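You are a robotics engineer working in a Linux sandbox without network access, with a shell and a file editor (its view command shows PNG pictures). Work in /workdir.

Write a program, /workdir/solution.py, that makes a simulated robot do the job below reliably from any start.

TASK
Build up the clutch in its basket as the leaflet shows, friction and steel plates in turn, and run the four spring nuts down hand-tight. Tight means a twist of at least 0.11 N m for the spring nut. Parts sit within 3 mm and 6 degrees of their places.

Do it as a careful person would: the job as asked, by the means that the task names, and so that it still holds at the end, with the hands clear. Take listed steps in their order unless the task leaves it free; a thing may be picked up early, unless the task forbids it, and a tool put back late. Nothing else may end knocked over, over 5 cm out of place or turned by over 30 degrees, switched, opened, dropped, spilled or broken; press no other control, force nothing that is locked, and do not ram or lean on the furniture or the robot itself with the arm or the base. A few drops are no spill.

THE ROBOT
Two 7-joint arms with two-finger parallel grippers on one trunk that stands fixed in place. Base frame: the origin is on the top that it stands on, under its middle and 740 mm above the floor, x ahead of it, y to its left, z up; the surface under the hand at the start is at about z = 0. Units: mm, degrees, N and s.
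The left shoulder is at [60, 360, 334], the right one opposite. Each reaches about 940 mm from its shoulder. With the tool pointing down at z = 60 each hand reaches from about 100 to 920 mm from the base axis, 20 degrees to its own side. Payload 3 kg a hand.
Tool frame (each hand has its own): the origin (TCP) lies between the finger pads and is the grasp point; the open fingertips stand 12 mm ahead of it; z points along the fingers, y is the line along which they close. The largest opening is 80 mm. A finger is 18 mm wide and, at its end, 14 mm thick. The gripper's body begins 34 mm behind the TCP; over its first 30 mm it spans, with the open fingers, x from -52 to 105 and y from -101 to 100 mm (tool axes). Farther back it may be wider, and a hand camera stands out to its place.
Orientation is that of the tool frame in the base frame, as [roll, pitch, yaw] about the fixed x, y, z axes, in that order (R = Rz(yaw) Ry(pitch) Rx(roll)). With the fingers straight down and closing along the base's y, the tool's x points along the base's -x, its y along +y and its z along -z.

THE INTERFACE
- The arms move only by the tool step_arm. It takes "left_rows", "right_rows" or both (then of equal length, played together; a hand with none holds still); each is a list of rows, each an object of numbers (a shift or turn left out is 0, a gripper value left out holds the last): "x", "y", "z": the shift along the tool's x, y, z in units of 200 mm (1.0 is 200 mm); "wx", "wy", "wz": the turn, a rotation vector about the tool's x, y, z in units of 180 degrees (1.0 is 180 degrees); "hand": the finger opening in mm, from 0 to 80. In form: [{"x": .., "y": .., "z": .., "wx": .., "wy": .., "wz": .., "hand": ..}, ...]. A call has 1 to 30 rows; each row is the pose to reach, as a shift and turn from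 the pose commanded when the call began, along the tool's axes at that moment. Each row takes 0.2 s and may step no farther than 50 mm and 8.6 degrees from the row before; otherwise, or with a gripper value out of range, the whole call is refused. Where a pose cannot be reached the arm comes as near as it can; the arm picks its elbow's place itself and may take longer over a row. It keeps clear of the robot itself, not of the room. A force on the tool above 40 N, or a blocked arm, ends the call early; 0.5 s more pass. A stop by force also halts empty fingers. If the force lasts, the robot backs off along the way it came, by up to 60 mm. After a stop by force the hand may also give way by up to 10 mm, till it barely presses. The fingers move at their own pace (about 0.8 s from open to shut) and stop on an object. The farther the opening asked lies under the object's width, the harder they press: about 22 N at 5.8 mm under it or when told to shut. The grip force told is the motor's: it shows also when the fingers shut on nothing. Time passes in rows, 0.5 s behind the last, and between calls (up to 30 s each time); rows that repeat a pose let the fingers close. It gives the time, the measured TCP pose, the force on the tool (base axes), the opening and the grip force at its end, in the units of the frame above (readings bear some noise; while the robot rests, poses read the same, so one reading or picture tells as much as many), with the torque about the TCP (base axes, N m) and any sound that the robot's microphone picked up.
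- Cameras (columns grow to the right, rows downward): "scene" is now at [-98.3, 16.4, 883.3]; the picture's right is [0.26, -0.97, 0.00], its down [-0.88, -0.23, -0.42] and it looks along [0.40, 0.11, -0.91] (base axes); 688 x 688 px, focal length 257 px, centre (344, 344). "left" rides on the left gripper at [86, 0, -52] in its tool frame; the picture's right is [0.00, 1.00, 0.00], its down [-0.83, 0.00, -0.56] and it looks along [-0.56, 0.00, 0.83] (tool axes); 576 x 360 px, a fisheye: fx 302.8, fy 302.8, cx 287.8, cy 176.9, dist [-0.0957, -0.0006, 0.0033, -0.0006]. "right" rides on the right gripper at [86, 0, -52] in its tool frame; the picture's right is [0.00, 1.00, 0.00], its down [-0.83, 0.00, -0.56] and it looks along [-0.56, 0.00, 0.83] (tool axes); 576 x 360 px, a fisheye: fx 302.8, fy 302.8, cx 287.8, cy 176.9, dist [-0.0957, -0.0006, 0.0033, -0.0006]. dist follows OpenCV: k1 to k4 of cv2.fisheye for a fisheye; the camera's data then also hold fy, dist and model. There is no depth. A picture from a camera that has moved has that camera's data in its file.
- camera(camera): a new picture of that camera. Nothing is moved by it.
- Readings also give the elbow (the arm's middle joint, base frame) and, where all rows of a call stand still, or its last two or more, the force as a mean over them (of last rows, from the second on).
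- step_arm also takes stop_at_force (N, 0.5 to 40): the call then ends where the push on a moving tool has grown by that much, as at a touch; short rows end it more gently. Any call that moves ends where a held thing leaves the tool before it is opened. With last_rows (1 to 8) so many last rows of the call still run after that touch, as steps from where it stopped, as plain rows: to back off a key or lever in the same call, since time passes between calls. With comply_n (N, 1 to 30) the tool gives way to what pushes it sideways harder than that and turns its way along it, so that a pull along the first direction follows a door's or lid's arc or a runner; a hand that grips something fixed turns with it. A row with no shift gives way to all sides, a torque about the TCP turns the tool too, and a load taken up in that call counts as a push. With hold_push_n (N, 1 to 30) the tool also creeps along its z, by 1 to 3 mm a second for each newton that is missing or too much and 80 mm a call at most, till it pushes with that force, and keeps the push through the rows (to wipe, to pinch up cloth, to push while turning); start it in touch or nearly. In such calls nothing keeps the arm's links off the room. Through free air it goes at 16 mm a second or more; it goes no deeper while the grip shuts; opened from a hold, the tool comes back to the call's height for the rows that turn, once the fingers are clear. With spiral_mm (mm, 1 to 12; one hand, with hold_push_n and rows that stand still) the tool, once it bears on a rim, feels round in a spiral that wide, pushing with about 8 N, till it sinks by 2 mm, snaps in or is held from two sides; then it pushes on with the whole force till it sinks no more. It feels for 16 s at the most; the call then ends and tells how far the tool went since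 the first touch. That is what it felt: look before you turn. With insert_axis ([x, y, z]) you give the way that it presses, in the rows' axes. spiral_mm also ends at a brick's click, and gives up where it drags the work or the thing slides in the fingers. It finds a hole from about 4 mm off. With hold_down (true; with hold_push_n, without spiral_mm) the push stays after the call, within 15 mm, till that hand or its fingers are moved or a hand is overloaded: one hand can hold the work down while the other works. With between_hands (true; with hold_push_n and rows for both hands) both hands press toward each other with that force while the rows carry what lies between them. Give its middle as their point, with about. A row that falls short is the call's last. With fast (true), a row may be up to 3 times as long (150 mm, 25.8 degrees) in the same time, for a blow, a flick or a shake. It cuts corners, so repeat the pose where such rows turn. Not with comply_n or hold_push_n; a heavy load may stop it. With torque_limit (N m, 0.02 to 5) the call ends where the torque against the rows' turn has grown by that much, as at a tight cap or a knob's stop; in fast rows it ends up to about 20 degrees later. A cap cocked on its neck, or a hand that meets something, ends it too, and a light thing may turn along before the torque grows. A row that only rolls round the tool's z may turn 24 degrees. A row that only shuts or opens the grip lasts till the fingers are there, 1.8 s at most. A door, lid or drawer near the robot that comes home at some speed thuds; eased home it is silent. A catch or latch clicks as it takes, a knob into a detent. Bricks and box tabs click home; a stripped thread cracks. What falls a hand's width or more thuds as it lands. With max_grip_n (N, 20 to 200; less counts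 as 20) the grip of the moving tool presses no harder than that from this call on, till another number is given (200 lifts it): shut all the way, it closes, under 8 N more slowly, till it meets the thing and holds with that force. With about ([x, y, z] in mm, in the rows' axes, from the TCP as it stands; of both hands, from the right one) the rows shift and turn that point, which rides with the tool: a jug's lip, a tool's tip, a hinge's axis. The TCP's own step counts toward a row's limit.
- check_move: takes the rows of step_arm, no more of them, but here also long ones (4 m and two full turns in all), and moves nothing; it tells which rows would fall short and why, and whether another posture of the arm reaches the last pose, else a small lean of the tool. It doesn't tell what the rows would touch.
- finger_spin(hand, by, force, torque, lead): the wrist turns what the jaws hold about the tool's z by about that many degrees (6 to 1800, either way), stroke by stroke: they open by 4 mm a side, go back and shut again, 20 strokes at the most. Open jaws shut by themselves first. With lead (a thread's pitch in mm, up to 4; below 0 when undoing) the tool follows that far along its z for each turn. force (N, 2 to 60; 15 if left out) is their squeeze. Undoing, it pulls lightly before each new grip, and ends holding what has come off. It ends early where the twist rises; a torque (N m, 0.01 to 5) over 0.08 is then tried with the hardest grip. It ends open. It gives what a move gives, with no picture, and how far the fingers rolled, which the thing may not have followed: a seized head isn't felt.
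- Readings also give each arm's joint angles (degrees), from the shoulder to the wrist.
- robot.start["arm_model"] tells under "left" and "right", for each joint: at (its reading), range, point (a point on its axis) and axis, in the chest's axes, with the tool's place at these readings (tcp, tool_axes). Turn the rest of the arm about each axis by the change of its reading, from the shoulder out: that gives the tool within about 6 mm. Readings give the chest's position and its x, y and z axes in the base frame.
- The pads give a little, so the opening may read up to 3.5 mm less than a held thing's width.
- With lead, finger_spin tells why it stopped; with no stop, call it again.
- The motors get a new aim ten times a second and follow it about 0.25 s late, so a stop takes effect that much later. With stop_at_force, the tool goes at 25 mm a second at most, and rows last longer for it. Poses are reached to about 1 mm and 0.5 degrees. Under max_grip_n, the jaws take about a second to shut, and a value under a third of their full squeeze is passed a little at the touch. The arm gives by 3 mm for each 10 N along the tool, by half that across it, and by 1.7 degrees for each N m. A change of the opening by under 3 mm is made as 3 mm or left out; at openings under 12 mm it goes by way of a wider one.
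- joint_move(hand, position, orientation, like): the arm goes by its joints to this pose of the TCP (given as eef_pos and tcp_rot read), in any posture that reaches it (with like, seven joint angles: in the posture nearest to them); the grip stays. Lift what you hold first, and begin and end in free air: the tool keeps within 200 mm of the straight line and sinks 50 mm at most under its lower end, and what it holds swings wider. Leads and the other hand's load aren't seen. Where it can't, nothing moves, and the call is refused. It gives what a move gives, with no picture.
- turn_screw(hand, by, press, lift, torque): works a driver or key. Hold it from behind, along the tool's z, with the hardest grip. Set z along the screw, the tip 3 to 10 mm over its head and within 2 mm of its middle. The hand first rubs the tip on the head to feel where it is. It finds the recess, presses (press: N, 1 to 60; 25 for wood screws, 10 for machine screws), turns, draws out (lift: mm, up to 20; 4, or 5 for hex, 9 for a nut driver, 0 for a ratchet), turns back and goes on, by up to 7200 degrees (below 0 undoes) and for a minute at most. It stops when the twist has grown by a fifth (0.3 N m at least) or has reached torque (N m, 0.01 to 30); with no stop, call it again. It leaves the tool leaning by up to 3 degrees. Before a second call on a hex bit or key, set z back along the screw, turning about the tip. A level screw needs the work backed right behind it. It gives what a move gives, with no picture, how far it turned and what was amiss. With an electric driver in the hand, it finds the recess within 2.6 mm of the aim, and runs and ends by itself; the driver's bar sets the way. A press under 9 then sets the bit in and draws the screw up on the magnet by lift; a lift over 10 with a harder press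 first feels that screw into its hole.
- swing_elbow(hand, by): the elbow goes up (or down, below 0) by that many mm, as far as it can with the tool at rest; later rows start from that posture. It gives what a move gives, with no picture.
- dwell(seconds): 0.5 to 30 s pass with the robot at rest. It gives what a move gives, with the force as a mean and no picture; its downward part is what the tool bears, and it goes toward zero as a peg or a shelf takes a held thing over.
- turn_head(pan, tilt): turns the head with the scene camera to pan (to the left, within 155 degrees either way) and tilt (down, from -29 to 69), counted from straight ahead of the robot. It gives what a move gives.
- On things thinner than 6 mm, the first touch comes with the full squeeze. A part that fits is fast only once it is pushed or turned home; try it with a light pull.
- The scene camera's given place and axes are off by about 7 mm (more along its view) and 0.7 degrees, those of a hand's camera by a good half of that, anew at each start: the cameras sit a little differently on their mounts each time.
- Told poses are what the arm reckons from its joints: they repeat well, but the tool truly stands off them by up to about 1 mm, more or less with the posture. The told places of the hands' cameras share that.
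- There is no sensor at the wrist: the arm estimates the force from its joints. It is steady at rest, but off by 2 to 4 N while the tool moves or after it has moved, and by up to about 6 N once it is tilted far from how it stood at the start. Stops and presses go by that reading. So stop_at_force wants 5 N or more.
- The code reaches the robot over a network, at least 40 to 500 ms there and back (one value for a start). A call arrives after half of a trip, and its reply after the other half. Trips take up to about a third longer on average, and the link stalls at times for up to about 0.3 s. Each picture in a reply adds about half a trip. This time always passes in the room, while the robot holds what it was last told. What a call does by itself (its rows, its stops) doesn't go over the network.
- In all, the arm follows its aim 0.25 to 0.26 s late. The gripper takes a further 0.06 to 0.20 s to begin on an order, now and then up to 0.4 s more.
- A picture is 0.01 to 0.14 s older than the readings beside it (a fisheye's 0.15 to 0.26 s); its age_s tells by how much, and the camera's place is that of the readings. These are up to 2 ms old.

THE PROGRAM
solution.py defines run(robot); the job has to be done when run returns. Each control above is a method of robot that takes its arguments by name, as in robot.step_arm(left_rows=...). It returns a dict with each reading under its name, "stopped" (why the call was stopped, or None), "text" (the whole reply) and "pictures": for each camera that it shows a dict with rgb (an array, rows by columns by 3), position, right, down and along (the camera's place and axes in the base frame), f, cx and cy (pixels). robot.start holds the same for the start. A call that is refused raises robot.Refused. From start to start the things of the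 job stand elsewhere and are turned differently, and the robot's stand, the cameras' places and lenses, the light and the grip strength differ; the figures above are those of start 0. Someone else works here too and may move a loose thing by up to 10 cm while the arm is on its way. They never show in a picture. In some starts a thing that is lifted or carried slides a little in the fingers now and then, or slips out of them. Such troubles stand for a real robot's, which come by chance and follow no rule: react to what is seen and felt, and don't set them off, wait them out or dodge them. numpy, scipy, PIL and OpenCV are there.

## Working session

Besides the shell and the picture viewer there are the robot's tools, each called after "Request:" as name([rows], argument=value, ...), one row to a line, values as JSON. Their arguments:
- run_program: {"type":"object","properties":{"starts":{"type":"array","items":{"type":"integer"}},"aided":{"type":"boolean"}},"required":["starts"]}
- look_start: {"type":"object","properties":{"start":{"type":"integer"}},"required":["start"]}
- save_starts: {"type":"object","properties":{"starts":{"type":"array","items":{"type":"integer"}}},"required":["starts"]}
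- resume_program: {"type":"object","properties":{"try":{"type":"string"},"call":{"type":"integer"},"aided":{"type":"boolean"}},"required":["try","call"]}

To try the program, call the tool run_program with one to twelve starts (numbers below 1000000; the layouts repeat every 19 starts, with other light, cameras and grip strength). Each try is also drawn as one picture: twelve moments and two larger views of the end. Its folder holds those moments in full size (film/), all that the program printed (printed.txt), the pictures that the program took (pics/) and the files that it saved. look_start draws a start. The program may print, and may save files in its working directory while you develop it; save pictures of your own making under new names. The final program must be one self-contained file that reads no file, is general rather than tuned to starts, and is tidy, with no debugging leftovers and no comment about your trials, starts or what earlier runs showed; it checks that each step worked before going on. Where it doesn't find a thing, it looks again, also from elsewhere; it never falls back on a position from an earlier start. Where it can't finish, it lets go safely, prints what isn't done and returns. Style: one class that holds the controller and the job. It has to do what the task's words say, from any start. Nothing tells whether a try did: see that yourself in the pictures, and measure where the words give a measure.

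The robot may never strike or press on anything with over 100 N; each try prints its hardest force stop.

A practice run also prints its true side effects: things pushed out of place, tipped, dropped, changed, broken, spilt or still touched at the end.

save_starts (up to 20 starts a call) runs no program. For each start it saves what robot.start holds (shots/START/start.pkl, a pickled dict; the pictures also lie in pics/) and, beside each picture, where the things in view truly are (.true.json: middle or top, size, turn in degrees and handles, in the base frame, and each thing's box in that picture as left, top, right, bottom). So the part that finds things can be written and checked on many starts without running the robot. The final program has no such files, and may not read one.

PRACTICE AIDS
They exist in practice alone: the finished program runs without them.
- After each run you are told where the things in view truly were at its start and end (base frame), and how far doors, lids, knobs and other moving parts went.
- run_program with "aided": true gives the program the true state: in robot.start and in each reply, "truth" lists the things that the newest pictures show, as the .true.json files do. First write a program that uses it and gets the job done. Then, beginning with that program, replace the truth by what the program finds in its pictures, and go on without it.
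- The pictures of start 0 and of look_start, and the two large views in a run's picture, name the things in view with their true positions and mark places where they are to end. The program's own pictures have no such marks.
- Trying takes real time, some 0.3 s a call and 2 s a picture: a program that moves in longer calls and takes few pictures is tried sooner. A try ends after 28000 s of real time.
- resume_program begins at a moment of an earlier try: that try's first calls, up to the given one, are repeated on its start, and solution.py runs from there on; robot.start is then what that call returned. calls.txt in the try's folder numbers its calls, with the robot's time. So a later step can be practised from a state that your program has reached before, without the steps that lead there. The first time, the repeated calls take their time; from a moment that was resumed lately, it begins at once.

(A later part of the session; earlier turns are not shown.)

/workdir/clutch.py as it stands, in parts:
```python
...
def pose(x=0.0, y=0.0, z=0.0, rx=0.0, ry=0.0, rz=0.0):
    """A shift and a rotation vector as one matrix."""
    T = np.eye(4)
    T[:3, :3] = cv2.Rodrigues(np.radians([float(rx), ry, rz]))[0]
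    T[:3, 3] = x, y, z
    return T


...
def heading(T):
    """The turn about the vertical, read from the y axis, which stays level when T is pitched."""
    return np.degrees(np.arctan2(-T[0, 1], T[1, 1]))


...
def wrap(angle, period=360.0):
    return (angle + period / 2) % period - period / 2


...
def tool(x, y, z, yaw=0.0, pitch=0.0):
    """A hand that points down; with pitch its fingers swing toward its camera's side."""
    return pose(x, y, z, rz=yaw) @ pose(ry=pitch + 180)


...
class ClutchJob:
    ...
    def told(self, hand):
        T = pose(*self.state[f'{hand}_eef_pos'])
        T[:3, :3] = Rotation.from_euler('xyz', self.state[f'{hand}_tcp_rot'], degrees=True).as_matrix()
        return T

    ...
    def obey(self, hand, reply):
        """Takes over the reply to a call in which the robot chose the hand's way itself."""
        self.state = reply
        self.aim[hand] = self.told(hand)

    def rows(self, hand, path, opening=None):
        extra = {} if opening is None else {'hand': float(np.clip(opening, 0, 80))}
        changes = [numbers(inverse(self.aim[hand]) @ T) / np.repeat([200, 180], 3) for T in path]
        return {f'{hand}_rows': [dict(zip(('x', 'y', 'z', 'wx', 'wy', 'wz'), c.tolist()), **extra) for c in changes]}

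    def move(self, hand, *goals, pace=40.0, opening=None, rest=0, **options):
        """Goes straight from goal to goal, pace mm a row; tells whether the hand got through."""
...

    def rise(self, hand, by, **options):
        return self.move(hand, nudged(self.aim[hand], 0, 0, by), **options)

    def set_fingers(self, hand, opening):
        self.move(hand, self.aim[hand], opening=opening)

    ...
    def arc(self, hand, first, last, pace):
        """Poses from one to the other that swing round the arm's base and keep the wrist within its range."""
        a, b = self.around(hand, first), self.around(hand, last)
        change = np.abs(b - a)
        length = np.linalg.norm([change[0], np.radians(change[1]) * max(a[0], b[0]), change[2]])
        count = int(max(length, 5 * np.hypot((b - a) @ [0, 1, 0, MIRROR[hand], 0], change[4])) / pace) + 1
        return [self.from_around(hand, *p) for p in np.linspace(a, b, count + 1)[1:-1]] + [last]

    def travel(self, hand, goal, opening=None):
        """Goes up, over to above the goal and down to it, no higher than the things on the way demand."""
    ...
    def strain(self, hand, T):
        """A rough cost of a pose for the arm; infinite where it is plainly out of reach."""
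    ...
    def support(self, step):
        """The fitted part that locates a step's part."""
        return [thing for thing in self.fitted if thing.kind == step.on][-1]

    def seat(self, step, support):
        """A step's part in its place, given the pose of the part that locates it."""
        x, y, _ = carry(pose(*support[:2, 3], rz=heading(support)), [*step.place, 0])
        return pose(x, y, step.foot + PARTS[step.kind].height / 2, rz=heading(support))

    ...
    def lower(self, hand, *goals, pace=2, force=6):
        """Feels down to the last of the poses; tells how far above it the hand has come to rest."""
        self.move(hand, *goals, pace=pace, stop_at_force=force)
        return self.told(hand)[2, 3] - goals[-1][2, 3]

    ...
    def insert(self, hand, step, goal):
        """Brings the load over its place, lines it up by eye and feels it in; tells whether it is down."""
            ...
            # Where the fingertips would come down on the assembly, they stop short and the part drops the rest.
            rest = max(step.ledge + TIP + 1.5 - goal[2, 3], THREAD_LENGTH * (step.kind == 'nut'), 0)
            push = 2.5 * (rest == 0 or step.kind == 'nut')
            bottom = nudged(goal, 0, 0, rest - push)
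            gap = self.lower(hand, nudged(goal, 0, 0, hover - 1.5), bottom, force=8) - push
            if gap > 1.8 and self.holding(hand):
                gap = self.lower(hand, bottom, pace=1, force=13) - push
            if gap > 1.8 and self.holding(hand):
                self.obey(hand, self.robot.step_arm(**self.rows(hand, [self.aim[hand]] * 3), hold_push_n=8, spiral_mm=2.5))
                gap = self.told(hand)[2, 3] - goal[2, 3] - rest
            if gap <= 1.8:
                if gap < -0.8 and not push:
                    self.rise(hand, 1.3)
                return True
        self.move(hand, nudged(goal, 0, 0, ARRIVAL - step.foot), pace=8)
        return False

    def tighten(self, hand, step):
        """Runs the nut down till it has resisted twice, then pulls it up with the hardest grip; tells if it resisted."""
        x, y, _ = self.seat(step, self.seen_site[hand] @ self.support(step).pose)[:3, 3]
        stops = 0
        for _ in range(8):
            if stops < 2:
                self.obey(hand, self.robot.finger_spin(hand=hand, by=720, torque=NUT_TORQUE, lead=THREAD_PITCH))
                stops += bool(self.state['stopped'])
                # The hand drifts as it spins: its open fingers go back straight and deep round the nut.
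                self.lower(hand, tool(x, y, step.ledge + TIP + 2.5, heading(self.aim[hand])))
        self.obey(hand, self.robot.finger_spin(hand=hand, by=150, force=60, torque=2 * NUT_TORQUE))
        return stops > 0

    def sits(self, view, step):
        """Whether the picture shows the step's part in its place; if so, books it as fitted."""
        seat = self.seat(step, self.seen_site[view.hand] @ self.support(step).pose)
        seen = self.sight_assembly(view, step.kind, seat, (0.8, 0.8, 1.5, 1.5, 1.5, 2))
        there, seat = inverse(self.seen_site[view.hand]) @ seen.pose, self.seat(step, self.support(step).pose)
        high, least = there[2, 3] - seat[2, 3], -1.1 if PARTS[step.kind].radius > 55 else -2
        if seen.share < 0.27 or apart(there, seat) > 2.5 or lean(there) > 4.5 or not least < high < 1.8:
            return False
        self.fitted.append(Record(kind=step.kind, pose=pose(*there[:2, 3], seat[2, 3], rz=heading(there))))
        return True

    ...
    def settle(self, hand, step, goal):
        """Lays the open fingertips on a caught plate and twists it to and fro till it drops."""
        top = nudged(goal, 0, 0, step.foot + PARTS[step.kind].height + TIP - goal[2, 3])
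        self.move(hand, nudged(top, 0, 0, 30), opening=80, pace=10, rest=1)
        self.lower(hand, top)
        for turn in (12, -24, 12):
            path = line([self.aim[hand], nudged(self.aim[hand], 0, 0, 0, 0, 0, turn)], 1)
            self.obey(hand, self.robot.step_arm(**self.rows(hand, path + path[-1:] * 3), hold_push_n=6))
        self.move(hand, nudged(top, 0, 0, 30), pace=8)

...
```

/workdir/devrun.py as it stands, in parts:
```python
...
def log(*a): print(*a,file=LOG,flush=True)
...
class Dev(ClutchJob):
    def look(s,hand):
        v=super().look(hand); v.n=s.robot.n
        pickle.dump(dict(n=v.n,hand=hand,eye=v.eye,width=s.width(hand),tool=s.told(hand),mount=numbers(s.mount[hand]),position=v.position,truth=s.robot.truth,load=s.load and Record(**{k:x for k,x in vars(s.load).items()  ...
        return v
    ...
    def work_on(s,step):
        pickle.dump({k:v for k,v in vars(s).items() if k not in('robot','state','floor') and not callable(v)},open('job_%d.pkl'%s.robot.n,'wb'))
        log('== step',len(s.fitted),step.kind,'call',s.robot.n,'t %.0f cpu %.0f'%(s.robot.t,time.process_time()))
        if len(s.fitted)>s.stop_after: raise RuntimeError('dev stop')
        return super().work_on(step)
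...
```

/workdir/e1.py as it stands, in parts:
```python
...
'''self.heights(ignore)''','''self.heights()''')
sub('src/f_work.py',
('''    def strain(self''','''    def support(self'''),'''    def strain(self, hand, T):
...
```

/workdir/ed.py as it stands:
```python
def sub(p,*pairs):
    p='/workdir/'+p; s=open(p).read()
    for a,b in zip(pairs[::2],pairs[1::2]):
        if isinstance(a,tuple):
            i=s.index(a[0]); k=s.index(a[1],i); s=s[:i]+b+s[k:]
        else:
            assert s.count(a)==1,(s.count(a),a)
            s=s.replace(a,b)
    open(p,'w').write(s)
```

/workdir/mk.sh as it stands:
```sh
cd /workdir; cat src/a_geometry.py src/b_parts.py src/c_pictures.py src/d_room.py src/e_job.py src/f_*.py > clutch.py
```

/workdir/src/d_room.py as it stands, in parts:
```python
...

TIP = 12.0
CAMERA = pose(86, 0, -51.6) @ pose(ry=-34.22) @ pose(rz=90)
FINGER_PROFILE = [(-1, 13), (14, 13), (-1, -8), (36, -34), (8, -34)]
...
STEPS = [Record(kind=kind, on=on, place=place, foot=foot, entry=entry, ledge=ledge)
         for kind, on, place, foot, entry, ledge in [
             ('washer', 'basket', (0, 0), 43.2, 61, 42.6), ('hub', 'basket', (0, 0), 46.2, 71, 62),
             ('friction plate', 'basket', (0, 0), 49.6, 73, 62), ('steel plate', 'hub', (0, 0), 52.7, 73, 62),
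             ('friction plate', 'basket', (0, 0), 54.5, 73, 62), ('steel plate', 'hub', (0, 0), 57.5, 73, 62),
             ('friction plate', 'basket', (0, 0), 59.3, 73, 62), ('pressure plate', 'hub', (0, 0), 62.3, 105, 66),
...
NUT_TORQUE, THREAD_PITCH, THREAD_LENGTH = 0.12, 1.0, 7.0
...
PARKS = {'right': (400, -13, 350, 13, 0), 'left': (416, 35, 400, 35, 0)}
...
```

```bash
cd /workdir; cut -c1-230 runs/038_start34/log.txt | tail -60; grep -a "^GA" runs/037_start34/log.txt | cut -c1-200
```

```text
   #383 t1048 step_a r [300.1, 149.3, 109.5] F [0.6, -0.3, -0.4] M [0.25, 0.09, -0.12] w 25.5 0.0   
   #385 t1050 step_a r [300.5, 148.6, 108.6] F [2.8, 1.1, -2.3] M [0.08, 0.06, -0.03] w 15.5 17.9   
   #387 t1052 step_a r [299.6, 148.7, 108.3] F [1.9, 0.5, -2.2] M [-0.14, 0.22, 0.08] w 25.5 0.0   
GA deep 109 ['z109.6 F-0 g18 w15.5 ', 'z108.6 F-2 g19 w15.5 '] [-6.0] [0.0]
   #390 t1055 step_a r [300.7, 148.7, 135.7] F [0.8, 0.7, -3.6] M [0.03, 0.25, -0.19] w 24.5 0.0   
   #393 t1060 step_a r [300.6, 148.6, 107.4] F [0.5, 0.7, 1.5] M [0.12, 0.22, -0.36] w 15.2 19.1   
   #395 t1062 step_a r [300.9, 148.4, 107.3] F [1.5, 0.2, 1.2] M [0.11, 0.17, -0.04] w 25.5 0.1   
   #397 t1065 step_a r [300.2, 148.6, 107.6] F [3.8, 2.0, 0.0] M [-0.19, 0.2, -0.02] w 15.5 18.9   
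   #399 t1067 step_a r [299.8, 148.6, 107.1] F [1.4, 0.8, 0.7] M [0.09, 0.33, -0.07] w 25.5 0.0   
   #401 t1070 step_a r [300.3, 148.4, 107.2] F [2.6, -2.6, -0.4] M [0.19, 0.38, -0.01] w 15.5 19.3   
   #403 t1072 step_a r [299.9, 149.2, 107.5] F [2.1, -0.1, -1.4] M [0.17, 0.38, -0.08] w 25.5 0.1   
GA deep 107.5 ['z107.4 F0 g20 w15.5 ', 'z107.5 F-2 g19 w15.5 '] [-10.0] [0.0]
   #406 t1076 step_a r [300.7, 148.1, 136.2] F [-0.2, 0.3, -1.0] M [-0.06, 0.11, -0.12] w 24.5 0.1   
   #408 t1079 step_a r [300.6, 148.5, 114.3] F [2.9, 0.6, 0.0] M [0.16, 0.49, 0.05] w 15.0 30.2   
   #410 t1081 step_a r [300.6, 148.0, 114.2] F [0.8, -0.6, -1.0] M [0.14, 0.16, -0.05] w 25.0 0.0   
GA undo 200 z114.2 F-1 g30 w15.0  [-8.0] [1.0]
   #413 t1084 step_a r [300.2, 149.0, 136.2] F [1.0, -0.4, -1.0] M [0.06, 0.11, -0.09] w 25.0 0.0   
   #415 t1088 step_a r [300.3, 148.4, 113.0] F [2.6, 0.6, 0.9] M [0.02, 0.36, 0.19] w 15.0 29.8   
   #416 t1089 step_a r [300.6, 149.7, 111.7] F [0.4, -1.9, 18.3] M [-0.17, 0.31, -0.28] w 14.8 29.9   
   #417 t1091 step_a r [300.4, 149.4, 112.1] F [1.7, 1.5, 0.7] M [-0.18, 0.2, -0.17] w 24.8 0.0   
GA freed z111.7 F18 g30 w14.8  [27.0] [1.0]
   #421 t1095 step_a r [300.3, 148.0, 130.1] F [1.9, -0.4, 1.5] M [0.01, 0.28, -0.01] w 24.8 0.0   
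   #423 t1098 step_a r [300.5, 148.8, 113.4] F [1.1, 1.3, 2.4] M [-0.02, 0.08, -0.02] w 15.0 30.2   
   #425 t1102 step_a r [301.0, 148.8, 113.7] F [1.2, -0.5, -0.2] M [0.24, 0.15, -0.03] w 24.8 0.0   
GA grip z114 g200 by96 step8 dx0 {} z113.7 F0 g30 w14.8  [-10.0] [-1.0]
   #428 t1107 step_a r [300.7, 148.3, 136.3] F [0.9, 0.9, -0.5] M [-0.17, 0.19, -0.15] w 24.8 0.1   
   #430 t1110 step_a r [300.6, 148.6, 112.7] F [0.8, -0.8, 0.4] M [0.32, 0.15, -0.1] w 14.8 30.1   
   #432 t1114 step_a r [301.0, 148.4, 112.3] F [2.4, -0.4, -0.8] M [0.21, 0.48, -0.22] w 24.8 0.0   
GA grip z112.6 g200 by96 step8 dx0 {} z112.5 F-1 g30 w14.8  [-11.0] [-1.0]
   #435 t1117 step_a r [299.9, 148.5, 136.0] F [2.6, 0.7, -1.3] M [0.08, 0.43, -0.12] w 24.8 0.1   
   #437 t1120 step_a r [300.9, 148.1, 113.4] F [2.0, 1.7, 0.9] M [0.07, 0.26, -0.15] w 15.0 29.5   
   #438 t1122 step_a r [299.6, 150.4, 111.6] F [-1.0, -1.5, 20.3] M [-0.1, 0.55, -0.21] w 15.0 29.6   
   #439 t1124 step_a r [299.1, 149.8, 112.2] F [1.8, -0.5, -0.7] M [0.12, 0.29, -0.14] w 25.0 0.0   
GA freed z111.6 F20 g30 w15.0  [14.0] [0.0]
   #443 t1128 step_a r [300.9, 148.9, 129.1] F [0.6, -0.3, -0.3] M [0.31, 0.05, 0.04] w 25.2 0.2   
   #445 t1131 step_a r [300.5, 148.6, 113.6] F [0.9, -0.8, 1.8] M [0.25, 0.24, -0.15] w 15.2 18.6   
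   #447 t1135 step_a r [300.6, 148.4, 113.7] F [0.8, -0.9, 0.1] M [0.1, 0.26, -0.2] w 25.2 0.1   
GA grip z114 g20 by96 step8 dx0 {} z113.8 F0 g19 w15.2  [-2.0] [-1.0]
   #450 t1140 step_a r [300.2, 149.0, 135.8] F [2.1, 0.3, 0.0] M [0.07, 0.29, -0.12] w 25.2 0.0   
   #452 t1143 step_a r [300.2, 148.7, 113.2] F [2.5, -0.8, -0.1] M [-0.05, 0.29, -0.05] w 15.0 17.4   
   #453 t1146 step_a r [299.9, 147.4, 111.6] F [-2.4, -10.4, 17.6] M [-0.24, 0.71, 0.24] w 15.2 19.0   
   #454 t1148 step_a r [299.5, 146.4, 111.9] F [2.9, 1.7, -1.6] M [-0.06, 0.32, -0.17] w 25.2 0.0   
GA grip z113 g20 by96 step8 dx0 {'hold_push_n': 20} z111.6 F18 g19 w15.2  [-37.0] [0.0]
   #457 t1152 step_a r [300.0, 148.7, 128.1] F [1.3, 1.6, -2.4] M [-0.07, 0.28, -0.06] w 25.2 0.0   
   #459 t1155 step_a r [300.9, 148.7, 113.7] F [2.7, 1.6, -2.0] M [-0.11, 0.32, -0.14] w 15.2 19.3   
   #461 t1158 step_a r [300.6, 148.6, 113.6] F [1.7, 1.5, 0.0] M [0.02, 0.23, -0.11] w 25.2 0.0   
GA undo 20 z113.7 F-0 g19 w15.2  [-37.0] [1.0]
   #464 t1161 step_a r [300.7, 149.2, 136.1] F [2.5, -0.9, -0.5] M [0.25, 0.19, -0.06] w 25.2 0.0   
   #466 t1164 step_a r [300.8, 148.9, 114.0] F [-0.2, -0.5, 0.4] M [0.2, 0.19, 0.03] w 15.2 19.9   
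   #468 t1167 step_a r [300.3, 149.0, 114.1] F [1.0, 0.6, 0.6] M [-0.22, 0.2, -0.27] w 25.2 0.0   
GA undo 25 z114.1 F0 g20 w15.2  [-36.0] [1.0]
   #471 t1170 step_a r [300.7, 148.9, 136.1] F [1.4, 0.9, -1.7] M [-0.07, 0.4, -0.08] w 25.2 0.1   
   #473 t1173 step_a r [300.6, 148.9, 114.2] F [2.9, 0.3, -0.7] M [0.02, 0.16, 0.03] w 15.0 29.5   
   #475 t1176 step_a r [300.7, 148.7, 114.2] F [3.1, 0.0, -2.2] M [0.1, 0.4, 0.09] w 25.0 0.0   
GA undo 200 z114.2 F-2 g30 w15.0  [-36.0] [1.0]
   #478 t1179 step_a r [300.1, 148.9, 136.4] F [0.6, 1.0, -0.4] M [-0.03, 0.12, 0.01] w 25.0 0.1   
   #480 t1182 step_a r [300.8, 148.2, 114.1] F [0.3, -1.1, 0.1] M [0.04, -0.06, 0.05] w 15.0 29.9   
   #482 t1185 step_a r [300.9, 148.1, 114.1] F [1.2, -1.1, 1.4] M [0.16, 0.06, -0.1] w 25.0 0.0   
GA undo 200 z114.1 F2 g30 w15.0  [-36.0] [1.0]
END [('clutch hub', [282.0, 130.0, 76.0], -89.0, 0), ('friction plate', [282.0, 130.0, 56.0], -89.0, 0), ('friction plate', [282.0, 130.0, 51.0], -89.0, 0), ('friction plate', [282.0, 130.0, 61.0], -89.0, 0), ('pressure plate', [2
GA start [-18.0] [0.0]
GA freed z111.6 F21 g30 w15.0  [35.0] [0.0]
GA grip z114 g20 by96 step8 dx0 {} z111.8 F4 g18 w15.2  [-21.0] [-1.0]
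GA grip z114 g20 by96 step8 dx0 {} z113.7 F1 g18 w15.2  [-22.0] [-1.0]
GA undo 20 z113.7 F-1 g18 w15.5  [-22.0] [1.0]
GA freed z111.7 F22 g30 w15.0  [35.0] [1.0]
GA grip z114 g200 by96 step8 dx0 {} z111.8 F1 g30 w15.0  [-45.0] [-1.0]
GA grip z114 g200 by96 step8 dx0 {} z113.6 F-0 g30 w15.0  [-45.0] [-1.0]
GA undo 20 z113.9 F-2 g17 w15.0  [-45.0] [1.0]
GA undo 25 z114.1 F-1 g24 w15.0  [-44.0] [1.0]
GA undo 200 z114.0 F-1 g30 w14.8  [-44.0] [1.0]
GA freed z111.6 F22 g30 w15.0  [-34.0] [0.0]
GA grip z114 g20 by96 step8 dx0 {} z111.9 F2 g18 w15.5  [-38.0] [0.0]
GA pushed 111.4 [0.0, -4.9, 26.1]
GA after push [-38.0] [0.0]
GA grip z114 g20 by96 step8 dx0 {} z111.8 F6 g18 w15.2  [-43.0] [-1.0]
GA grip z113 g20 by96 step8 dx0 {'hold_push_n': 10} z111.8 F10 g17 w15.2  [-47.0] [0.0]
GA grip z113 g20 by96 step8 dx0 {'hold_push_n': 15} z111.9 F14 g17 w15.0  [-56.0] [0.0]
GA grip z113 g20 by96 step8 dx0 {'hold_push_n': 20} z111.6 F21 g18 w15.0  [-57.0] [0.0]
GA grip z113 g20 by96 step8 dx0 {'hold_push_n': 28} z111.5 F27 g17 w15.0  [-59.0] [0.0]
GA grip z114 g200 by96 step8 dx0 {} z111.4 F7 g30 w14.8  [-60.0] [-1.0]
GA undo 20 z112.8 F1 g18 w15.2  [-60.0] [1.0]
GA undo 25 z114.4 F1 g20 w15.2  [-60.0] [1.0]
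GA undo 200 z113.9 F1 g30 w15.0  [-59.0] [1.0]
GA undo 200 z114.6 F2 g30 w15.0  [-59.0] [1.0]
GA undo 200 z113.6 F2 g30 w15.0  [-59.0] [1.0]
```

```bash
cd /workdir; cp -r src src_038; python3 - <<'E'
from ed import sub
sub('src/e_job.py',
'''    def rise(self, hand, by, **options):''',
'''    def press(self, hand, path, force, **options):
        """Plays a path while the hand pushes along its fingers; the arm gives way to that, so its aim lies deeper."""
        self.obey(hand, self.robot.step_arm(**self.rows(hand, path), hold_push_n=force, **options))
        self.aim[hand] = self.aim[hand] @ pose(z=ARM_GIVE * force)

    def rise(self, hand, by, **options):''')
sub('src/d_room.py','TIP = 12.0\n','TIP, ARM_GIVE = 12.0, 0.33\n')
sub('src/f_work.py',
'''                self.obey(hand, self.robot.step_arm(**self.rows(hand, [self.aim[hand]] * 3), hold_push_n=8, spiral_mm=2.5))''',
'''                self.press(hand, [self.aim[hand]] * 3, 8, spiral_mm=2.5)''',
'''            self.obey(hand, self.robot.step_arm(**self.rows(hand, path + path[-1:] * 3), hold_push_n=6))''',
'''            self.press(hand, path + path[-1:] * 3, 6)''',
('    def tighten(self','    def sits('),
'''    def tighten(self, hand, step):
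        """Runs the nut down till it has resisted twice, then pulls it up with the hardest grip; tells if it resisted."""
        hub = self.seen_site[hand] @ self.support(step).pose
        (x, y, _), z, stops = self.seat(step, hub)[:3, 3], step.ledge + TIP + 2.5, 0
        for _ in range(8):
            if stops < 2:
                self.obey(hand, self.robot.finger_spin(hand=hand, by=720, torque=NUT_TORQUE, lead=THREAD_PITCH))
                stops += bool(self.state['stopped'])
                # The hand drifts as it spins: its open fingers go back straight and deep round the nut.
                self.lower(hand, tool(x, y, z, heading(self.aim[hand])))
        self.obey(hand, self.robot.finger_spin(hand=hand, by=150, force=60, torque=2 * NUT_TORQUE))
        if stops:
            # For the last stroke one fingertip bears on the lifter's boss, which takes load off the nut.
            outward = np.degrees(np.arctan2(y - hub[1, 3], x - hub[0, 3]))
            yaw = min(outward + 90, outward - 90, key=lambda yaw: self.strain(hand, tool(x, y, z, yaw)))
            stroke = [tool(x, y, z - 1, yaw + turn) for turn in [48] * 4 + list(range(48, -49, -8))]
            self.move(hand, *self.arc(hand, self.aim[hand], stroke[0], 35), opening=25, rest=1)
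            self.set_fingers(hand, 0)
            self.press(hand, stroke, 18)
        return stops > 0

''')
E
sh mk.sh
cat > probe6.py <<'E'
from devrun import *
def hook(j):
    h='right'; R=j.robot
    j.aim={h:j.told(h) for h in PARKS}
    j.move(h,j.aim[h],max_grip_n=20)
    def gauge(tag):
        j.look(h)
        t=[t for t in R.truth if t['name']=='spring nut' and t['centre'][2]>90]; hb=[wrap(t['yaw'],90) for t in R.truth if t['name']=='clutch hub']
        t.sort(key=lambda u:u['centre'][:2])
        log('GA',tag,[(u['centre'],u['yaw']-(hb or [0])[0]) for u in t],hb)
    for n in range(13,17):
        while len(j.fitted)==n+1: j.work_on(STEPS[n])
        gauge('after %d'%n)
    j.move(h,j.aim[h],max_grip_n=200)
    for n in range(13,17):
        st=STEPS[n]; x,y,_=j.seat(st,j.seen_site[h]@j.support(st).pose)[:3,3]
        yaw=135 if n<15 else 45
        j.travel(h,tool(x,y,136,yaw),25); j.move(h,tool(x,y,114.5,yaw),pace=4,rest=1); j.set_fingers(h,0)
        j.move(h,*[tool(x,y,114.5,yaw+4*i) for i in range(1,7)]); j.set_fingers(h,25); j.move(h,tool(x,y,136,yaw),opening=50,pace=8,rest=2)
        gauge('undo %d'%n)
E
cat > solution.py <<'E'
import sys
sys.path.insert(0,'/workdir')
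import devrun,probe6
def run(robot): devrun.run(robot,resume='027_start34/job_320.pkl',hook=probe6.hook)
E
grep -n "^STEPS" -A8 src/d_room.py | head -3; python3 -c "
import clutch
for i,s in enumerate(clutch.STEPS): print(i,s.kind,s.place)"
```

```text
86:STEPS = [Record(kind=kind, on=on, place=place, foot=foot, entry=entry, ledge=ledge)
87-         for kind, on, place, foot, entry, ledge in [
88-             ('washer', 'basket', (0, 0), 43.2, 61, 42.6), ('hub', 'basket', (0, 0), 46.2, 71, 62),
0 washer (0, 0)
1 hub (0, 0)
2 friction plate (0, 0)
3 steel plate (0, 0)
4 friction plate (0, 0)
5 steel plate (0, 0)
6 friction plate (0, 0)
7 pressure plate (0, 0)
8 spring [18.38477631 18.38477631]
9 spring [-18.38477631 -18.38477631]
10 spring [-18.38477631  18.38477631]
11 spring [ 18.38477631 -18.38477631]
12 lifter (0, 0)
13 nut [18.38477631 18.38477631]
14 nut [-18.38477631 -18.38477631]
15 nut [-18.38477631  18.38477631]
16 nut [ 18.38477631 -18.38477631]
17 bearing (0, 0)
18 pin (0, 0)
```

Request:
resume_program(try="027_start34", call=320, aided=true)

```text
start 34: the program ran to its end; ended at 2032 s after 204 calls; force stops 0; side effects: none; picture: runs/039_start34/film.png
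truly, at the start (base frame, mm): thrust washer middle [340.0, 5.0, 18.0], turned -90.0 degrees; clutch hub middle [282.0, 295.0, 39.0], turned -90.0 degrees; friction plate middle [460.0, 450.0, 18.0], turned -90.0 degrees; steel plate middle [460.0, -30.0, 17.0], turned -90.0 degrees; friction plate middle [460.0, 290.0, 18.0], turned -90.0 degrees; steel plate middle [460.0, -190.0, 17.0], turned -90.0 degrees; friction plate middle [460.0, 130.0, 18.0], turned -90.0 degrees; pressure plate middle [279.0, 496.0, 17.0], turned 72.0 degrees; lifter plate middle [260.0, -5.0, 14.0], turned -90.0 degrees; clutch spring middle [278.0, -211.0, 21.0], turned -175.0 degrees; clutch spring middle [269.0, -272.0, 21.0], turned 79.0 degrees; clutch spring middle [93.0, -166.0, 12.0], turned 145.0 degrees; clutch spring middle [228.0, -286.0, 21.0], turned -22.0 degrees; release bearing middle [355.0, -105.0, 14.0], turned -90.0 degrees; push pin middle [335.0, -210.0, 18.0], turned -32.0 degrees; spring nut middle [54.0, -236.0, 8.0], turned -89.0 degrees
truly, at the end (base frame, mm): clutch hub middle [282.0, 130.0, 75.0], turned -91.0 degrees; friction plate middle [282.0, 130.0, 56.0], turned -89.0 degrees; friction plate middle [282.0, 130.0, 51.0], turned -89.0 degrees; friction plate middle [282.0, 130.0, 61.0], turned -89.0 degrees; pressure plate middle [282.0, 130.0, 70.0], turned 89.0 degrees; lifter plate middle [281.0, 131.0, 95.0], turned -1.0 degrees; clutch spring middle [300.0, 149.0, 78.0], turned -117.0 degrees; clutch spring middle [264.0, 149.0, 78.0], turned 150.0 degrees; clutch spring middle [263.0, 113.0, 78.0], turned -141.0 degrees; clutch spring middle [300.0, 112.0, 78.0], turned 53.0 degrees; release bearing middle [355.0, -105.0, 14.0], turned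 -90.0 degrees; spring nut middle [300.0, 112.0, 102.0], turned -30.0 degrees; spring nut middle [301.0, 148.0, 102.0], turned -31.0 degrees; spring nut middle [263.0, 112.0, 102.0], turned -147.0 degrees; spring nut middle [264.0, 149.0, 102.0], turned 48.0 degrees; clutch basket middle [282.0, 130.0, 40.0], turned -90.0 degrees
fitted 17 calls 524 t 2032 cpu 17 mem 235
```

```bash
cd /workdir; grep -a "^GA\|spin\|tighten\|== step" runs/039_start34/log.txt | cut -c1-260; grep -a -B6 "tighten" runs/039_start34/log.txt | grep -a step_a | cut -c1-200
```

```text
== step 14 nut call 321 t 614 cpu 0
   #334 t672 spin [301.0, 148.5, 117.4] [-179.2, 0.5, 134.3] F [1.9, 0.3, -2.1] M [0.04, 0.38, -0.03] w 25.2 None {'fingers rolled': 720.0, 'strokes': 5}
   #336 t723 spin [301.6, 147.4, 112.7] [-179.6, 0.0, 133.8] F [2.1, 1.0, -0.5] M [-0.02, 0.39, -0.18] w 25.2 None {'fingers rolled': 720.0, 'strokes': 5}
   #338 t773 spin [301.4, 147.5, 112.5] [-179.5, 0.2, 134.1] F [1.2, 0.7, -0.5] M [-0.05, 0.2, 0.04] w 25.0 None {'fingers rolled': 720.0, 'strokes': 5}
   #340 t838 spin [301.8, 147.7, 113.7] [180.0, 0.9, 6.2] F [2.1, 2.4, 0.1] M [-0.32, 0.4, -0.09] w 25.2 the twist at the wrist rose to the torque asked for {'fingers rolled': 243.0, 'strokes': 7}
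   #342 t856 spin [301.4, 147.8, 114.2] [-179.9, 0.2, -84.8] F [2.1, 1.2, -0.7] M [0.14, 0.2, -0.14] w 25.2 the twist at the wrist rose to the torque asked for {'fingers rolled': 86.0, 'strokes': 3}
   #344 t867 spin [301.4, 147.3, 114.3] [179.9, 0.0, 125.3] F [2.9, 0.2, -0.8] M [0.11, 0.46, 0.06] w 25.0 None {'fingers rolled': 150.0, 'strokes': 2}
   tighten right -> True
GA after 13 [([301.0, 148.0, 102.0], -32.0)] [0.0]
== step 15 nut call 353 t 887 cpu 3
== step 15 nut call 366 t 909 cpu 5
   #379 t976 spin [264.0, 112.0, 117.3] [-179.4, -0.7, -45.7] F [1.4, 1.4, 0.0] M [0.01, 0.18, -0.1] w 25.0 None {'fingers rolled': 720.0, 'strokes': 6}
   #381 t1026 spin [264.1, 111.9, 113.2] [180.0, 0.4, -45.7] F [0.7, -1.8, -0.4] M [0.32, 0.14, 0.01] w 25.0 None {'fingers rolled': 720.0, 'strokes': 6}
   #383 t1076 spin [263.9, 112.1, 112.3] [179.6, 0.4, -46.0] F [0.1, -1.4, -1.4] M [0.2, 0.19, 0.02] w 25.0 None {'fingers rolled': 720.0, 'strokes': 6}
   #385 t1140 spin [263.4, 111.9, 113.7] [179.9, -0.3, -120.8] F [2.7, 0.3, -1.0] M [-0.15, 0.34, -0.21] w 25.2 None {'fingers rolled': 470.0, 'strokes': 8}
   #387 t1187 spin [264.2, 111.6, 112.8] [-180.0, -0.2, -38.3] F [1.1, 1.5, -0.5] M [-0.13, 0.19, -0.17] w 25.2 the twist at the wrist rose to the torque asked for {'fingers rolled': 276.0, 'strokes': 7}
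   #389 t1235 spin [263.4, 112.2, 112.0] [-180.0, 0.1, 142.1] F [3.0, 0.3, -0.5] M [0.17, 0.4, 0.07] w 25.2 None {'fingers rolled': 720.0, 'strokes': 5}
   #391 t1293 spin [263.8, 112.6, 114.2] [-180.0, 0.8, 70.9] F [2.6, 1.5, 1.6] M [-0.04, 0.4, -0.12] w 25.0 the twist at the wrist rose to the torque asked for {'fingers rolled': 280.0, 'strokes': 7}
   #393 t1305 spin [263.7, 111.4, 113.7] [-180.0, -0.1, -78.9] F [0.2, 0.3, -0.1] M [0.05, 0.11, -0.02] w 24.8 None {'fingers rolled': 150.0, 'strokes': 2}
   tighten right -> True
GA after 14 [([263.0, 112.0, 102.0], -147.0), ([301.0, 148.0, 102.0], -32.0)] [-1.0]
== step 16 nut call 401 t 1320 cpu 8
== step 16 nut call 414 t 1342 cpu 10
   #427 t1402 spin [265.7, 148.5, 116.8] [-179.5, -0.2, 134.5] F [0.2, 1.4, 0.0] M [0.12, 0.2, -0.02] w 25.2 None {'fingers rolled': 720.0, 'strokes': 5}
   #429 t1453 spin [264.9, 149.1, 113.4] [-179.6, 0.2, 134.5] F [2.5, -0.3, 0.7] M [0.03, 0.3, -0.09] w 25.2 None {'fingers rolled': 720.0, 'strokes': 5}
   #431 t1504 spin [264.8, 148.2, 111.8] [-179.8, 0.0, 134.3] F [1.8, -0.9, -0.2] M [0.27, 0.46, -0.12] w 25.0 None {'fingers rolled': 720.0, 'strokes': 5}
   #433 t1556 spin [264.7, 148.1, 114.5] [-179.7, -0.3, 40.9] F [1.2, 0.1, 0.1] M [0.02, 0.07, -0.04] w 25.2 the twist at the wrist rose to the torque asked for {'fingers rolled': 275.0, 'strokes': 6}
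   #435 t1585 spin [265.1, 149.0, 114.3] [180.0, 0.1, -117.7] F [1.7, -0.2, -0.3] M [0.08, 0.37, -0.08] w 24.8 the twist at the wrist rose to the torque asked for {'fingers rolled': 130.0, 'strokes': 5}
   #437 t1604 spin [264.9, 148.7, 114.0] [-180.0, 0.1, -147.3] F [1.4, 0.6, -0.6] M [0.1, 0.2, -0.07] w 24.0 None {'fingers rolled': 150.0, 'strokes': 3}
   tighten right -> True
GA after 15 [([263.0, 112.0, 102.0], -147.0), ([264.0, 149.0, 102.0], 49.0), ([301.0, 148.0, 102.0], -31.0)] [-1.0]
== step 17 nut call 445 t 1621 cpu 13
== step 17 nut call 462 t 1655 cpu 14
   #475 t1721 spin [300.9, 111.1, 119.1] [178.9, -1.2, -45.8] F [-0.3, -1.0, 0.0] M [0.14, 0.0, 0.13] w 25.0 None {'fingers rolled': 720.0, 'strokes': 6}
   #477 t1772 spin [300.4, 110.5, 112.0] [-179.7, 0.4, -46.1] F [-0.3, 0.1, 0.6] M [0.24, 0.02, 0.09] w 25.0 None {'fingers rolled': 720.0, 'strokes': 6}
   #479 t1821 spin [301.0, 110.7, 111.9] [-179.8, 0.2, -46.5] F [2.0, -0.5, -0.7] M [-0.07, 0.16, -0.07] w 25.0 None {'fingers rolled': 720.0, 'strokes': 6}
   #481 t1851 spin [300.0, 111.4, 113.6] [-180.0, 0.0, -78.9] F [0.8, -1.4, 0.4] M [0.45, 0.28, -0.18] w 25.2 the twist at the wrist rose to the torque asked for {'fingers rolled': 213.0, 'strokes': 4}
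   #483 t1916 spin [300.1, 110.3, 113.5] [-179.6, 0.0, 117.9] F [0.3, -0.9, 0.2] M [0.05, 0.07, -0.02] w 25.0 None {'fingers rolled': 681.0, 'strokes': 8}
   #485 t1960 spin [299.8, 111.6, 114.6] [-179.8, 0.2, -84.5] F [-0.1, -0.6, -2.5] M [0.18, 0.1, -0.04] w 25.2 the twist at the wrist rose to the torque asked for {'fingers rolled': 195.0, 'strokes': 5}
   #487 t1971 spin [300.9, 109.9, 114.6] [-180.0, 0.1, 125.3] F [-0.5, 0.5, -0.9] M [-0.1, 0.07, -0.17] w 25.0 None {'fingers rolled': 150.0, 'strokes': 2}
   tighten right -> True
GA after 16 [([264.0, 112.0, 102.0], -146.0), ([264.0, 149.0, 102.0], 49.0), ([300.0, 112.0, 102.0], -29.0), ([301.0, 149.0, 102.0], -31.0)] [-1.0]
GA undo 13 [([263.0, 112.0, 102.0], -146.0), ([264.0, 149.0, 102.0], 49.0), ([300.0, 112.0, 102.0], -29.0), ([301.0, 148.0, 102.0], -31.0)] [-1.0]
GA undo 14 [([263.0, 112.0, 102.0], -146.0), ([264.0, 149.0, 102.0], 49.0), ([300.0, 111.0, 102.0], -29.0), ([301.0, 148.0, 102.0], -31.0)] [-1.0]
GA undo 15 [([263.0, 112.0, 102.0], -146.0), ([264.0, 149.0, 102.0], 49.0), ([300.0, 112.0, 102.0], -29.0), ([301.0, 148.0, 102.0], -31.0)] [-1.0]
GA undo 16 [([263.0, 112.0, 102.0], -146.0), ([264.0, 149.0, 102.0], 49.0), ([300.0, 112.0, 102.0], -29.0), ([301.0, 148.0, 102.0], -30.0)] [-1.0]
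   #343 t856 step_a r [300.2, 148.7, 114.3] F [2.5, 0.2, -1.2] M [0.06, 0.36, 0.06] w 25.2 0.1   
   #347 t876 step_a r [300.5, 148.0, 113.0] F [-0.7, -1.7, -1.5] M [-0.18, 0.07, -0.08] w 15.2 17.7   
   #348 t880 step_a r [302.1, 148.2, 111.6] F [4.1, -7.8, 16.9] M [-0.11, 0.42, 0.05] w 15.2 17.2   
   #392 t1294 step_a r [263.1, 112.5, 114.2] F [2.2, 1.1, 0.9] M [0.01, 0.25, 0.0] w 25.0 0.1   
   #395 t1309 step_a r [262.7, 112.4, 113.6] F [2.3, -1.8, 0.1] M [0.3, 0.37, 0.04] w 15.2 19.2   
   #396 t1313 step_a r [263.7, 117.8, 111.6] F [-0.6, 6.9, 17.5] M [0.05, 0.08, -0.03] w 15.2 18.5   
   #436 t1586 step_a r [263.8, 149.7, 114.2] F [2.4, -1.0, -0.3] M [0.17, 0.26, 0.02] w 24.8 0.1   
   #439 t1608 step_a r [264.2, 149.0, 113.2] F [4.2, 0.9, 0.7] M [0.03, 0.23, 0.06] w 15.2 17.7   
   #440 t1612 step_a r [271.2, 149.6, 111.3] F [13.6, -6.3, 17.4] M [-0.28, 0.01, 0.12] w 15.0 17.4   
   #486 t1960 step_a r [299.8, 111.6, 114.6] F [-0.1, -0.6, -2.6] M [0.18, 0.09, -0.03] w 25.2 0.1   
   #489 t1977 step_a r [299.9, 111.1, 113.2] F [2.2, -2.1, -0.3] M [0.34, 0.38, 0.07] w 15.2 18.0   
   #490 t1981 step_a r [299.2, 111.8, 112.0] F [-4.6, -5.7, 16.2] M [0.06, 0.38, 0.13] w 15.0 17.6   
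```

```bash
cd /workdir; python3 - <<'E'
from ed import sub
sub('src/f_work.py','[48] * 4 + list(range(48, -49, -8))','[40] * 4 + list(range(40, -41, -8))')
E
sh mk.sh; cat y6.py; python3 y6.py; grep -a "left the tool\|leaves the tool\|slip" runs/02[457]_*/log.txt | cut -c1-260 | head -30
```

```text
import glob,re
n=0;picks=0;runs=0
for d in sorted(glob.glob('runs/02[0-9]_*')+glob.glob('runs/01[5-9]_*')):
    try: L=open(d+'/log.txt',errors='replace').read().split('\n')
    except: continue
    runs+=1; step=''; 
    for i,l in enumerate(L):
        if l.startswith('== step'): step=l[:32]
        if 'pick  -> True' in l: picks+=1
        if l.startswith('   plan  -> {'): plan=l
        if 'left the tool' in l or 'has_slid  -> True' in l:
            n+=1; m=re.search(r'pose=<([^>]*)>',plan); a=re.search(r'aim=(\w+)',plan)
            new=[x[:110] for x in L[i+1:i+4] if 'new view' in x]
            print(d[5:],step,'from',m[1][:22],a and a[1],'|',l[:52].strip(),new[:1])
print(n,picks,runs)
024_start3 == step 8 pressure plate call 15 from 239.0 464.8 29.4 yaw 4 stand | #162 t362 step_a l [458.8, 155.3, 81.3] F [0.8, 2 ['   new view165 {kind=pressure plate pose=<454.66 200.21 18.81 yaw 17.8 lean 0.4 ax -0.00 0.01> share=0.67 rang']
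024_start3 == step 13 lifter call 274 t 607 from 242.6 -60.1 21.6 yaw 1 fit | #286 t634 step_a r [280.7, 130.5, 121.6] F [0.8, []
025_start21 == step 16 nut call 354 t 1013 c from 116.5 -216.2 22.1 yaw  stand | #371 t1036 step_a r [221.8, -134.6, 47.2] F [0.2, ['   new view374 {kind=nut pose=<178.67 -157.92 7.44 yaw -0.3 lean 0.1 ax 0.00 0.00> share=0.50 range=247.45}']
025_start25 == step 2 hub call 53 t 124 cpu  from 232.3 310.0 46.7 yaw 1 fit | #62 t137 step_a r [264.6, 223.9, 133.7] F [-0.6, ['   new view65 {kind=hub pose=<246.64 284.55 37.65 yaw 89.4 lean 0.3 ax -0.00 0.00> share=0.45 range=212.33}']
025_start26 == step 17 nut call 444 t 1342 c from 129.0 -241.0 24.0 yaw  lay | #473 t1366 step_a r [232.3, -98.5, 63.1] F [2.2, ['   new view476 {kind=nut pose=<206.15 -130.01 16.96 yaw 138.5 lean 90.2 ax -0.75 0.66> share=0.54 range=219.25']
025_start28 == step 12 spring call 264 t 519 from 185.7 -84.0 17.5 yaw - stand | #273 t534 step_a r [221.0, -48.6, 44.6] F [0.3, 0 ['   new view276 {kind=spring pose=<112.67 -4.00 8.99 yaw 56.2 lean 89.6 ax 0.56 0.83> share=0.50 range=254.47}']
025_start28 == step 16 nut call 420 t 1106 c from 434.4 -108.8 28.4 yaw  fit | #428 t1116 step_a r [433.9, -108.7, 40.2] F [1.6, ['   new view431 {kind=nut pose=<434.12 -107.97 16.40 yaw -0.1 lean 0.1 ax -0.00 -0.00> share=0.79 range=209.42}']
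025_start29 == step 11 spring call 254 t 483 from 134.4 -192.0 29.3 yaw  stand | #273 t504 step_a r [194.5, -126.0, 66.0] F [2.1, ['   new view276 {kind=spring pose=<144.74 -175.75 12.00 yaw 0.6 lean 0.4 ax 0.01 0.00> share=0.65 range=235.57}']
025_start30 == step 11 spring call 257 t 563 from 179.1 -175.3 19.3 yaw  lay | #275 t592 step_a l [255.4, -169.2, 48.4] F [-0.2, ['   new view278 {kind=spring pose=<258.87 -133.89 17.93 yaw 57.4 lean 89.8 ax 0.54 0.84> share=0.53 range=191.7']
027_start33 == step 1 washer call 33 t 74 cp from 340.4 4.6 26.0 yaw 90. fit | #44 t107 step_a r [339.7, 3.8, 56.1] F [-1.1, 0.0 ['   new view47 {kind=washer pose=<342.05 4.55 17.19 yaw 0.6 lean 0.1 ax 0.00 0.00> share=0.51 range=204.40}']
027_start33 == step 12 spring call 281 t 554 from 109.9 -108.1 26.0 yaw  fit | #292 t577 step_a l [110.2, -107.4, 57.0] F [0.2, ['   new view295 {kind=spring pose=<110.69 -107.23 12.00 yaw 0.0 lean 0.2 ax 0.00 0.00> share=0.63 range=206.48}']
027_start35 == step 13 lifter call 315 t 610 from 260.8 -5.1 21.9 yaw 45 fit | #324 t623 step_a r [272.0, 48.1, 108.6] F [-0.3, ['   new view327 {kind=lifter pose=<276.63 25.71 13.23 yaw 21.8 lean 0.4 ax -0.01 -0.01> share=0.49 range=196.31']
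027_start44 == step 19 pin call 509 t 1598 c from 338.9 -168.4 29.9 yaw  fit | has_slid  -> True []
027_start48 == step 14 nut call 332 t 557 cp from 214.0 -127.1 30.4 yaw  stand | #341 t571 step_a r [378.2, -106.0, 50.0] F [-1.4, ['   new view344 {kind=nut pose=<333.05 -104.81 16.39 yaw -0.2 lean 0.2 ax 0.00 -0.00> share=0.57 range=211.54}']
027_start48 == step 16 nut call 418 t 1132 c from 430.1 -190.7 28.0 yaw  fit | has_slid  -> True []
15 656 39
runs/024_start3/log.txt:   #162 t362 step_a l [458.8, 155.3, 81.3] F [0.8, 2.6, -2.6] M [-0.17, 0.07, -0.05] w 0.0 24.4  stopped in row 20 (left hand): the held thing left the tool; the commanded pose is now the measured one 
runs/024_start3/log.txt:   #286 t634 step_a r [280.7, 130.5, 121.6] F [0.8, 2.9, -0.6] M [-0.24, 0.01, 0.06] w 39.3 0.0  stopped in row 3 (right hand): the held thing left the tool; the commanded pose is now the measured one 
runs/025_start21/log.txt:   #371 t1036 step_a r [221.8, -134.6, 47.2] F [0.2, -0.4, -1.3] M [0.13, 0.01, -0.2] w 0.0 21.0  stopped in row 6 (right hand): the held thing left the tool; the commanded pose is now the measured one 
runs/025_start25/log.txt:   #62 t137 step_a r [264.6, 223.9, 133.7] F [-0.6, 0.5, -0.5] M [-0.04, -0.06, 0.01] w 11.6 0.0  stopped in row 4 (right hand): the held thing left the tool; the commanded pose is now the measured one 
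runs/025_start26/log.txt:   #473 t1366 step_a r [232.3, -98.5, 63.1] F [2.2, -0.1, -1.7] M [-0.07, 0.16, 0.19] w 0.0 15.4  stopped in row 10 (right hand): the held thing left the tool; the commanded pose is now the measured one 
runs/025_start28/log.txt:   #273 t534 step_a r [221.0, -48.6, 44.6] F [0.3, 0.5, 0.1] M [0.26, -0.07, -0.19] w 0.0 15.2  stopped in row 7 (right hand): the held thing left the tool; the commanded pose is now the measured one 
runs/025_start28/log.txt:   #428 t1116 step_a r [433.9, -108.7, 40.2] F [1.6, -0.4, -0.6] M [0.1, 0.21, -0.1] w 0.0 16.4  stopped in row 2 (right hand): the held thing left the tool; the commanded pose is now the measured one 
runs/025_start29/log.txt:   #273 t504 step_a r [194.5, -126.0, 66.0] F [2.1, 1.0, 0.3] M [0.02, 0.19, -0.11] w 0.0 30.5  stopped in row 4 (right hand): the held thing left the tool; the commanded pose is now the measured one 
runs/025_start30/log.txt:   #275 t592 step_a l [255.4, -169.2, 48.4] F [-0.2, 0.5, 1.1] M [-0.26, 0.05, 0.13] w 0.0 33.4  stopped in row 8 (left hand): the held thing left the tool; the commanded pose is now the measured one 
runs/027_start33/log.txt:   #44 t107 step_a r [339.7, 3.8, 56.1] F [-1.1, 0.0, -0.8] M [-0.1, -0.27, 0.11] w 2.2 0.1  stopped in row 3 (right hand): the held thing left the tool; the commanded pose is now the measured one 
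runs/027_start33/log.txt:   #292 t577 step_a l [110.2, -107.4, 57.0] F [0.2, -0.5, -0.7] M [0.23, -0.07, 0.07] w 0.0 14.6  stopped in row 3 (left hand): the held thing left the tool; the commanded pose is now the measured one 
runs/027_start35/log.txt:   #324 t623 step_a r [272.0, 48.1, 108.6] F [-0.3, 0.4, 0.8] M [-0.15, -0.12, 0.04] w 4.7 0.0  stopped in row 6 (right hand): the held thing left the tool; the commanded pose is now the measured one 
runs/027_start48/log.txt:   #341 t571 step_a r [378.2, -106.0, 50.0] F [-1.4, -1.0, -0.5] M [0.01, -0.13, -0.2] w 0.0 18.9  stopped in row 7 (right hand): the held thing left the tool; the commanded pose is now the measured one 
```

```bash
cd /workdir; cat > mkdev.sh <<'E'
cd /workdir; sh mk.sh
python3 - <<'P'
a=open('clutch.py').read()
b=open('devrun.py').read().replace("sys.path.insert(0,'/workdir')\n","").replace("import clutch\nfrom clutch import *\n","")
open('solution.py','w').write(a+'\n\n'+b)
P
E
sh mkdev.sh; python3 -c "import solution; print(solution.run)"
```

```text
<function run at 0x7f4156508720>
```

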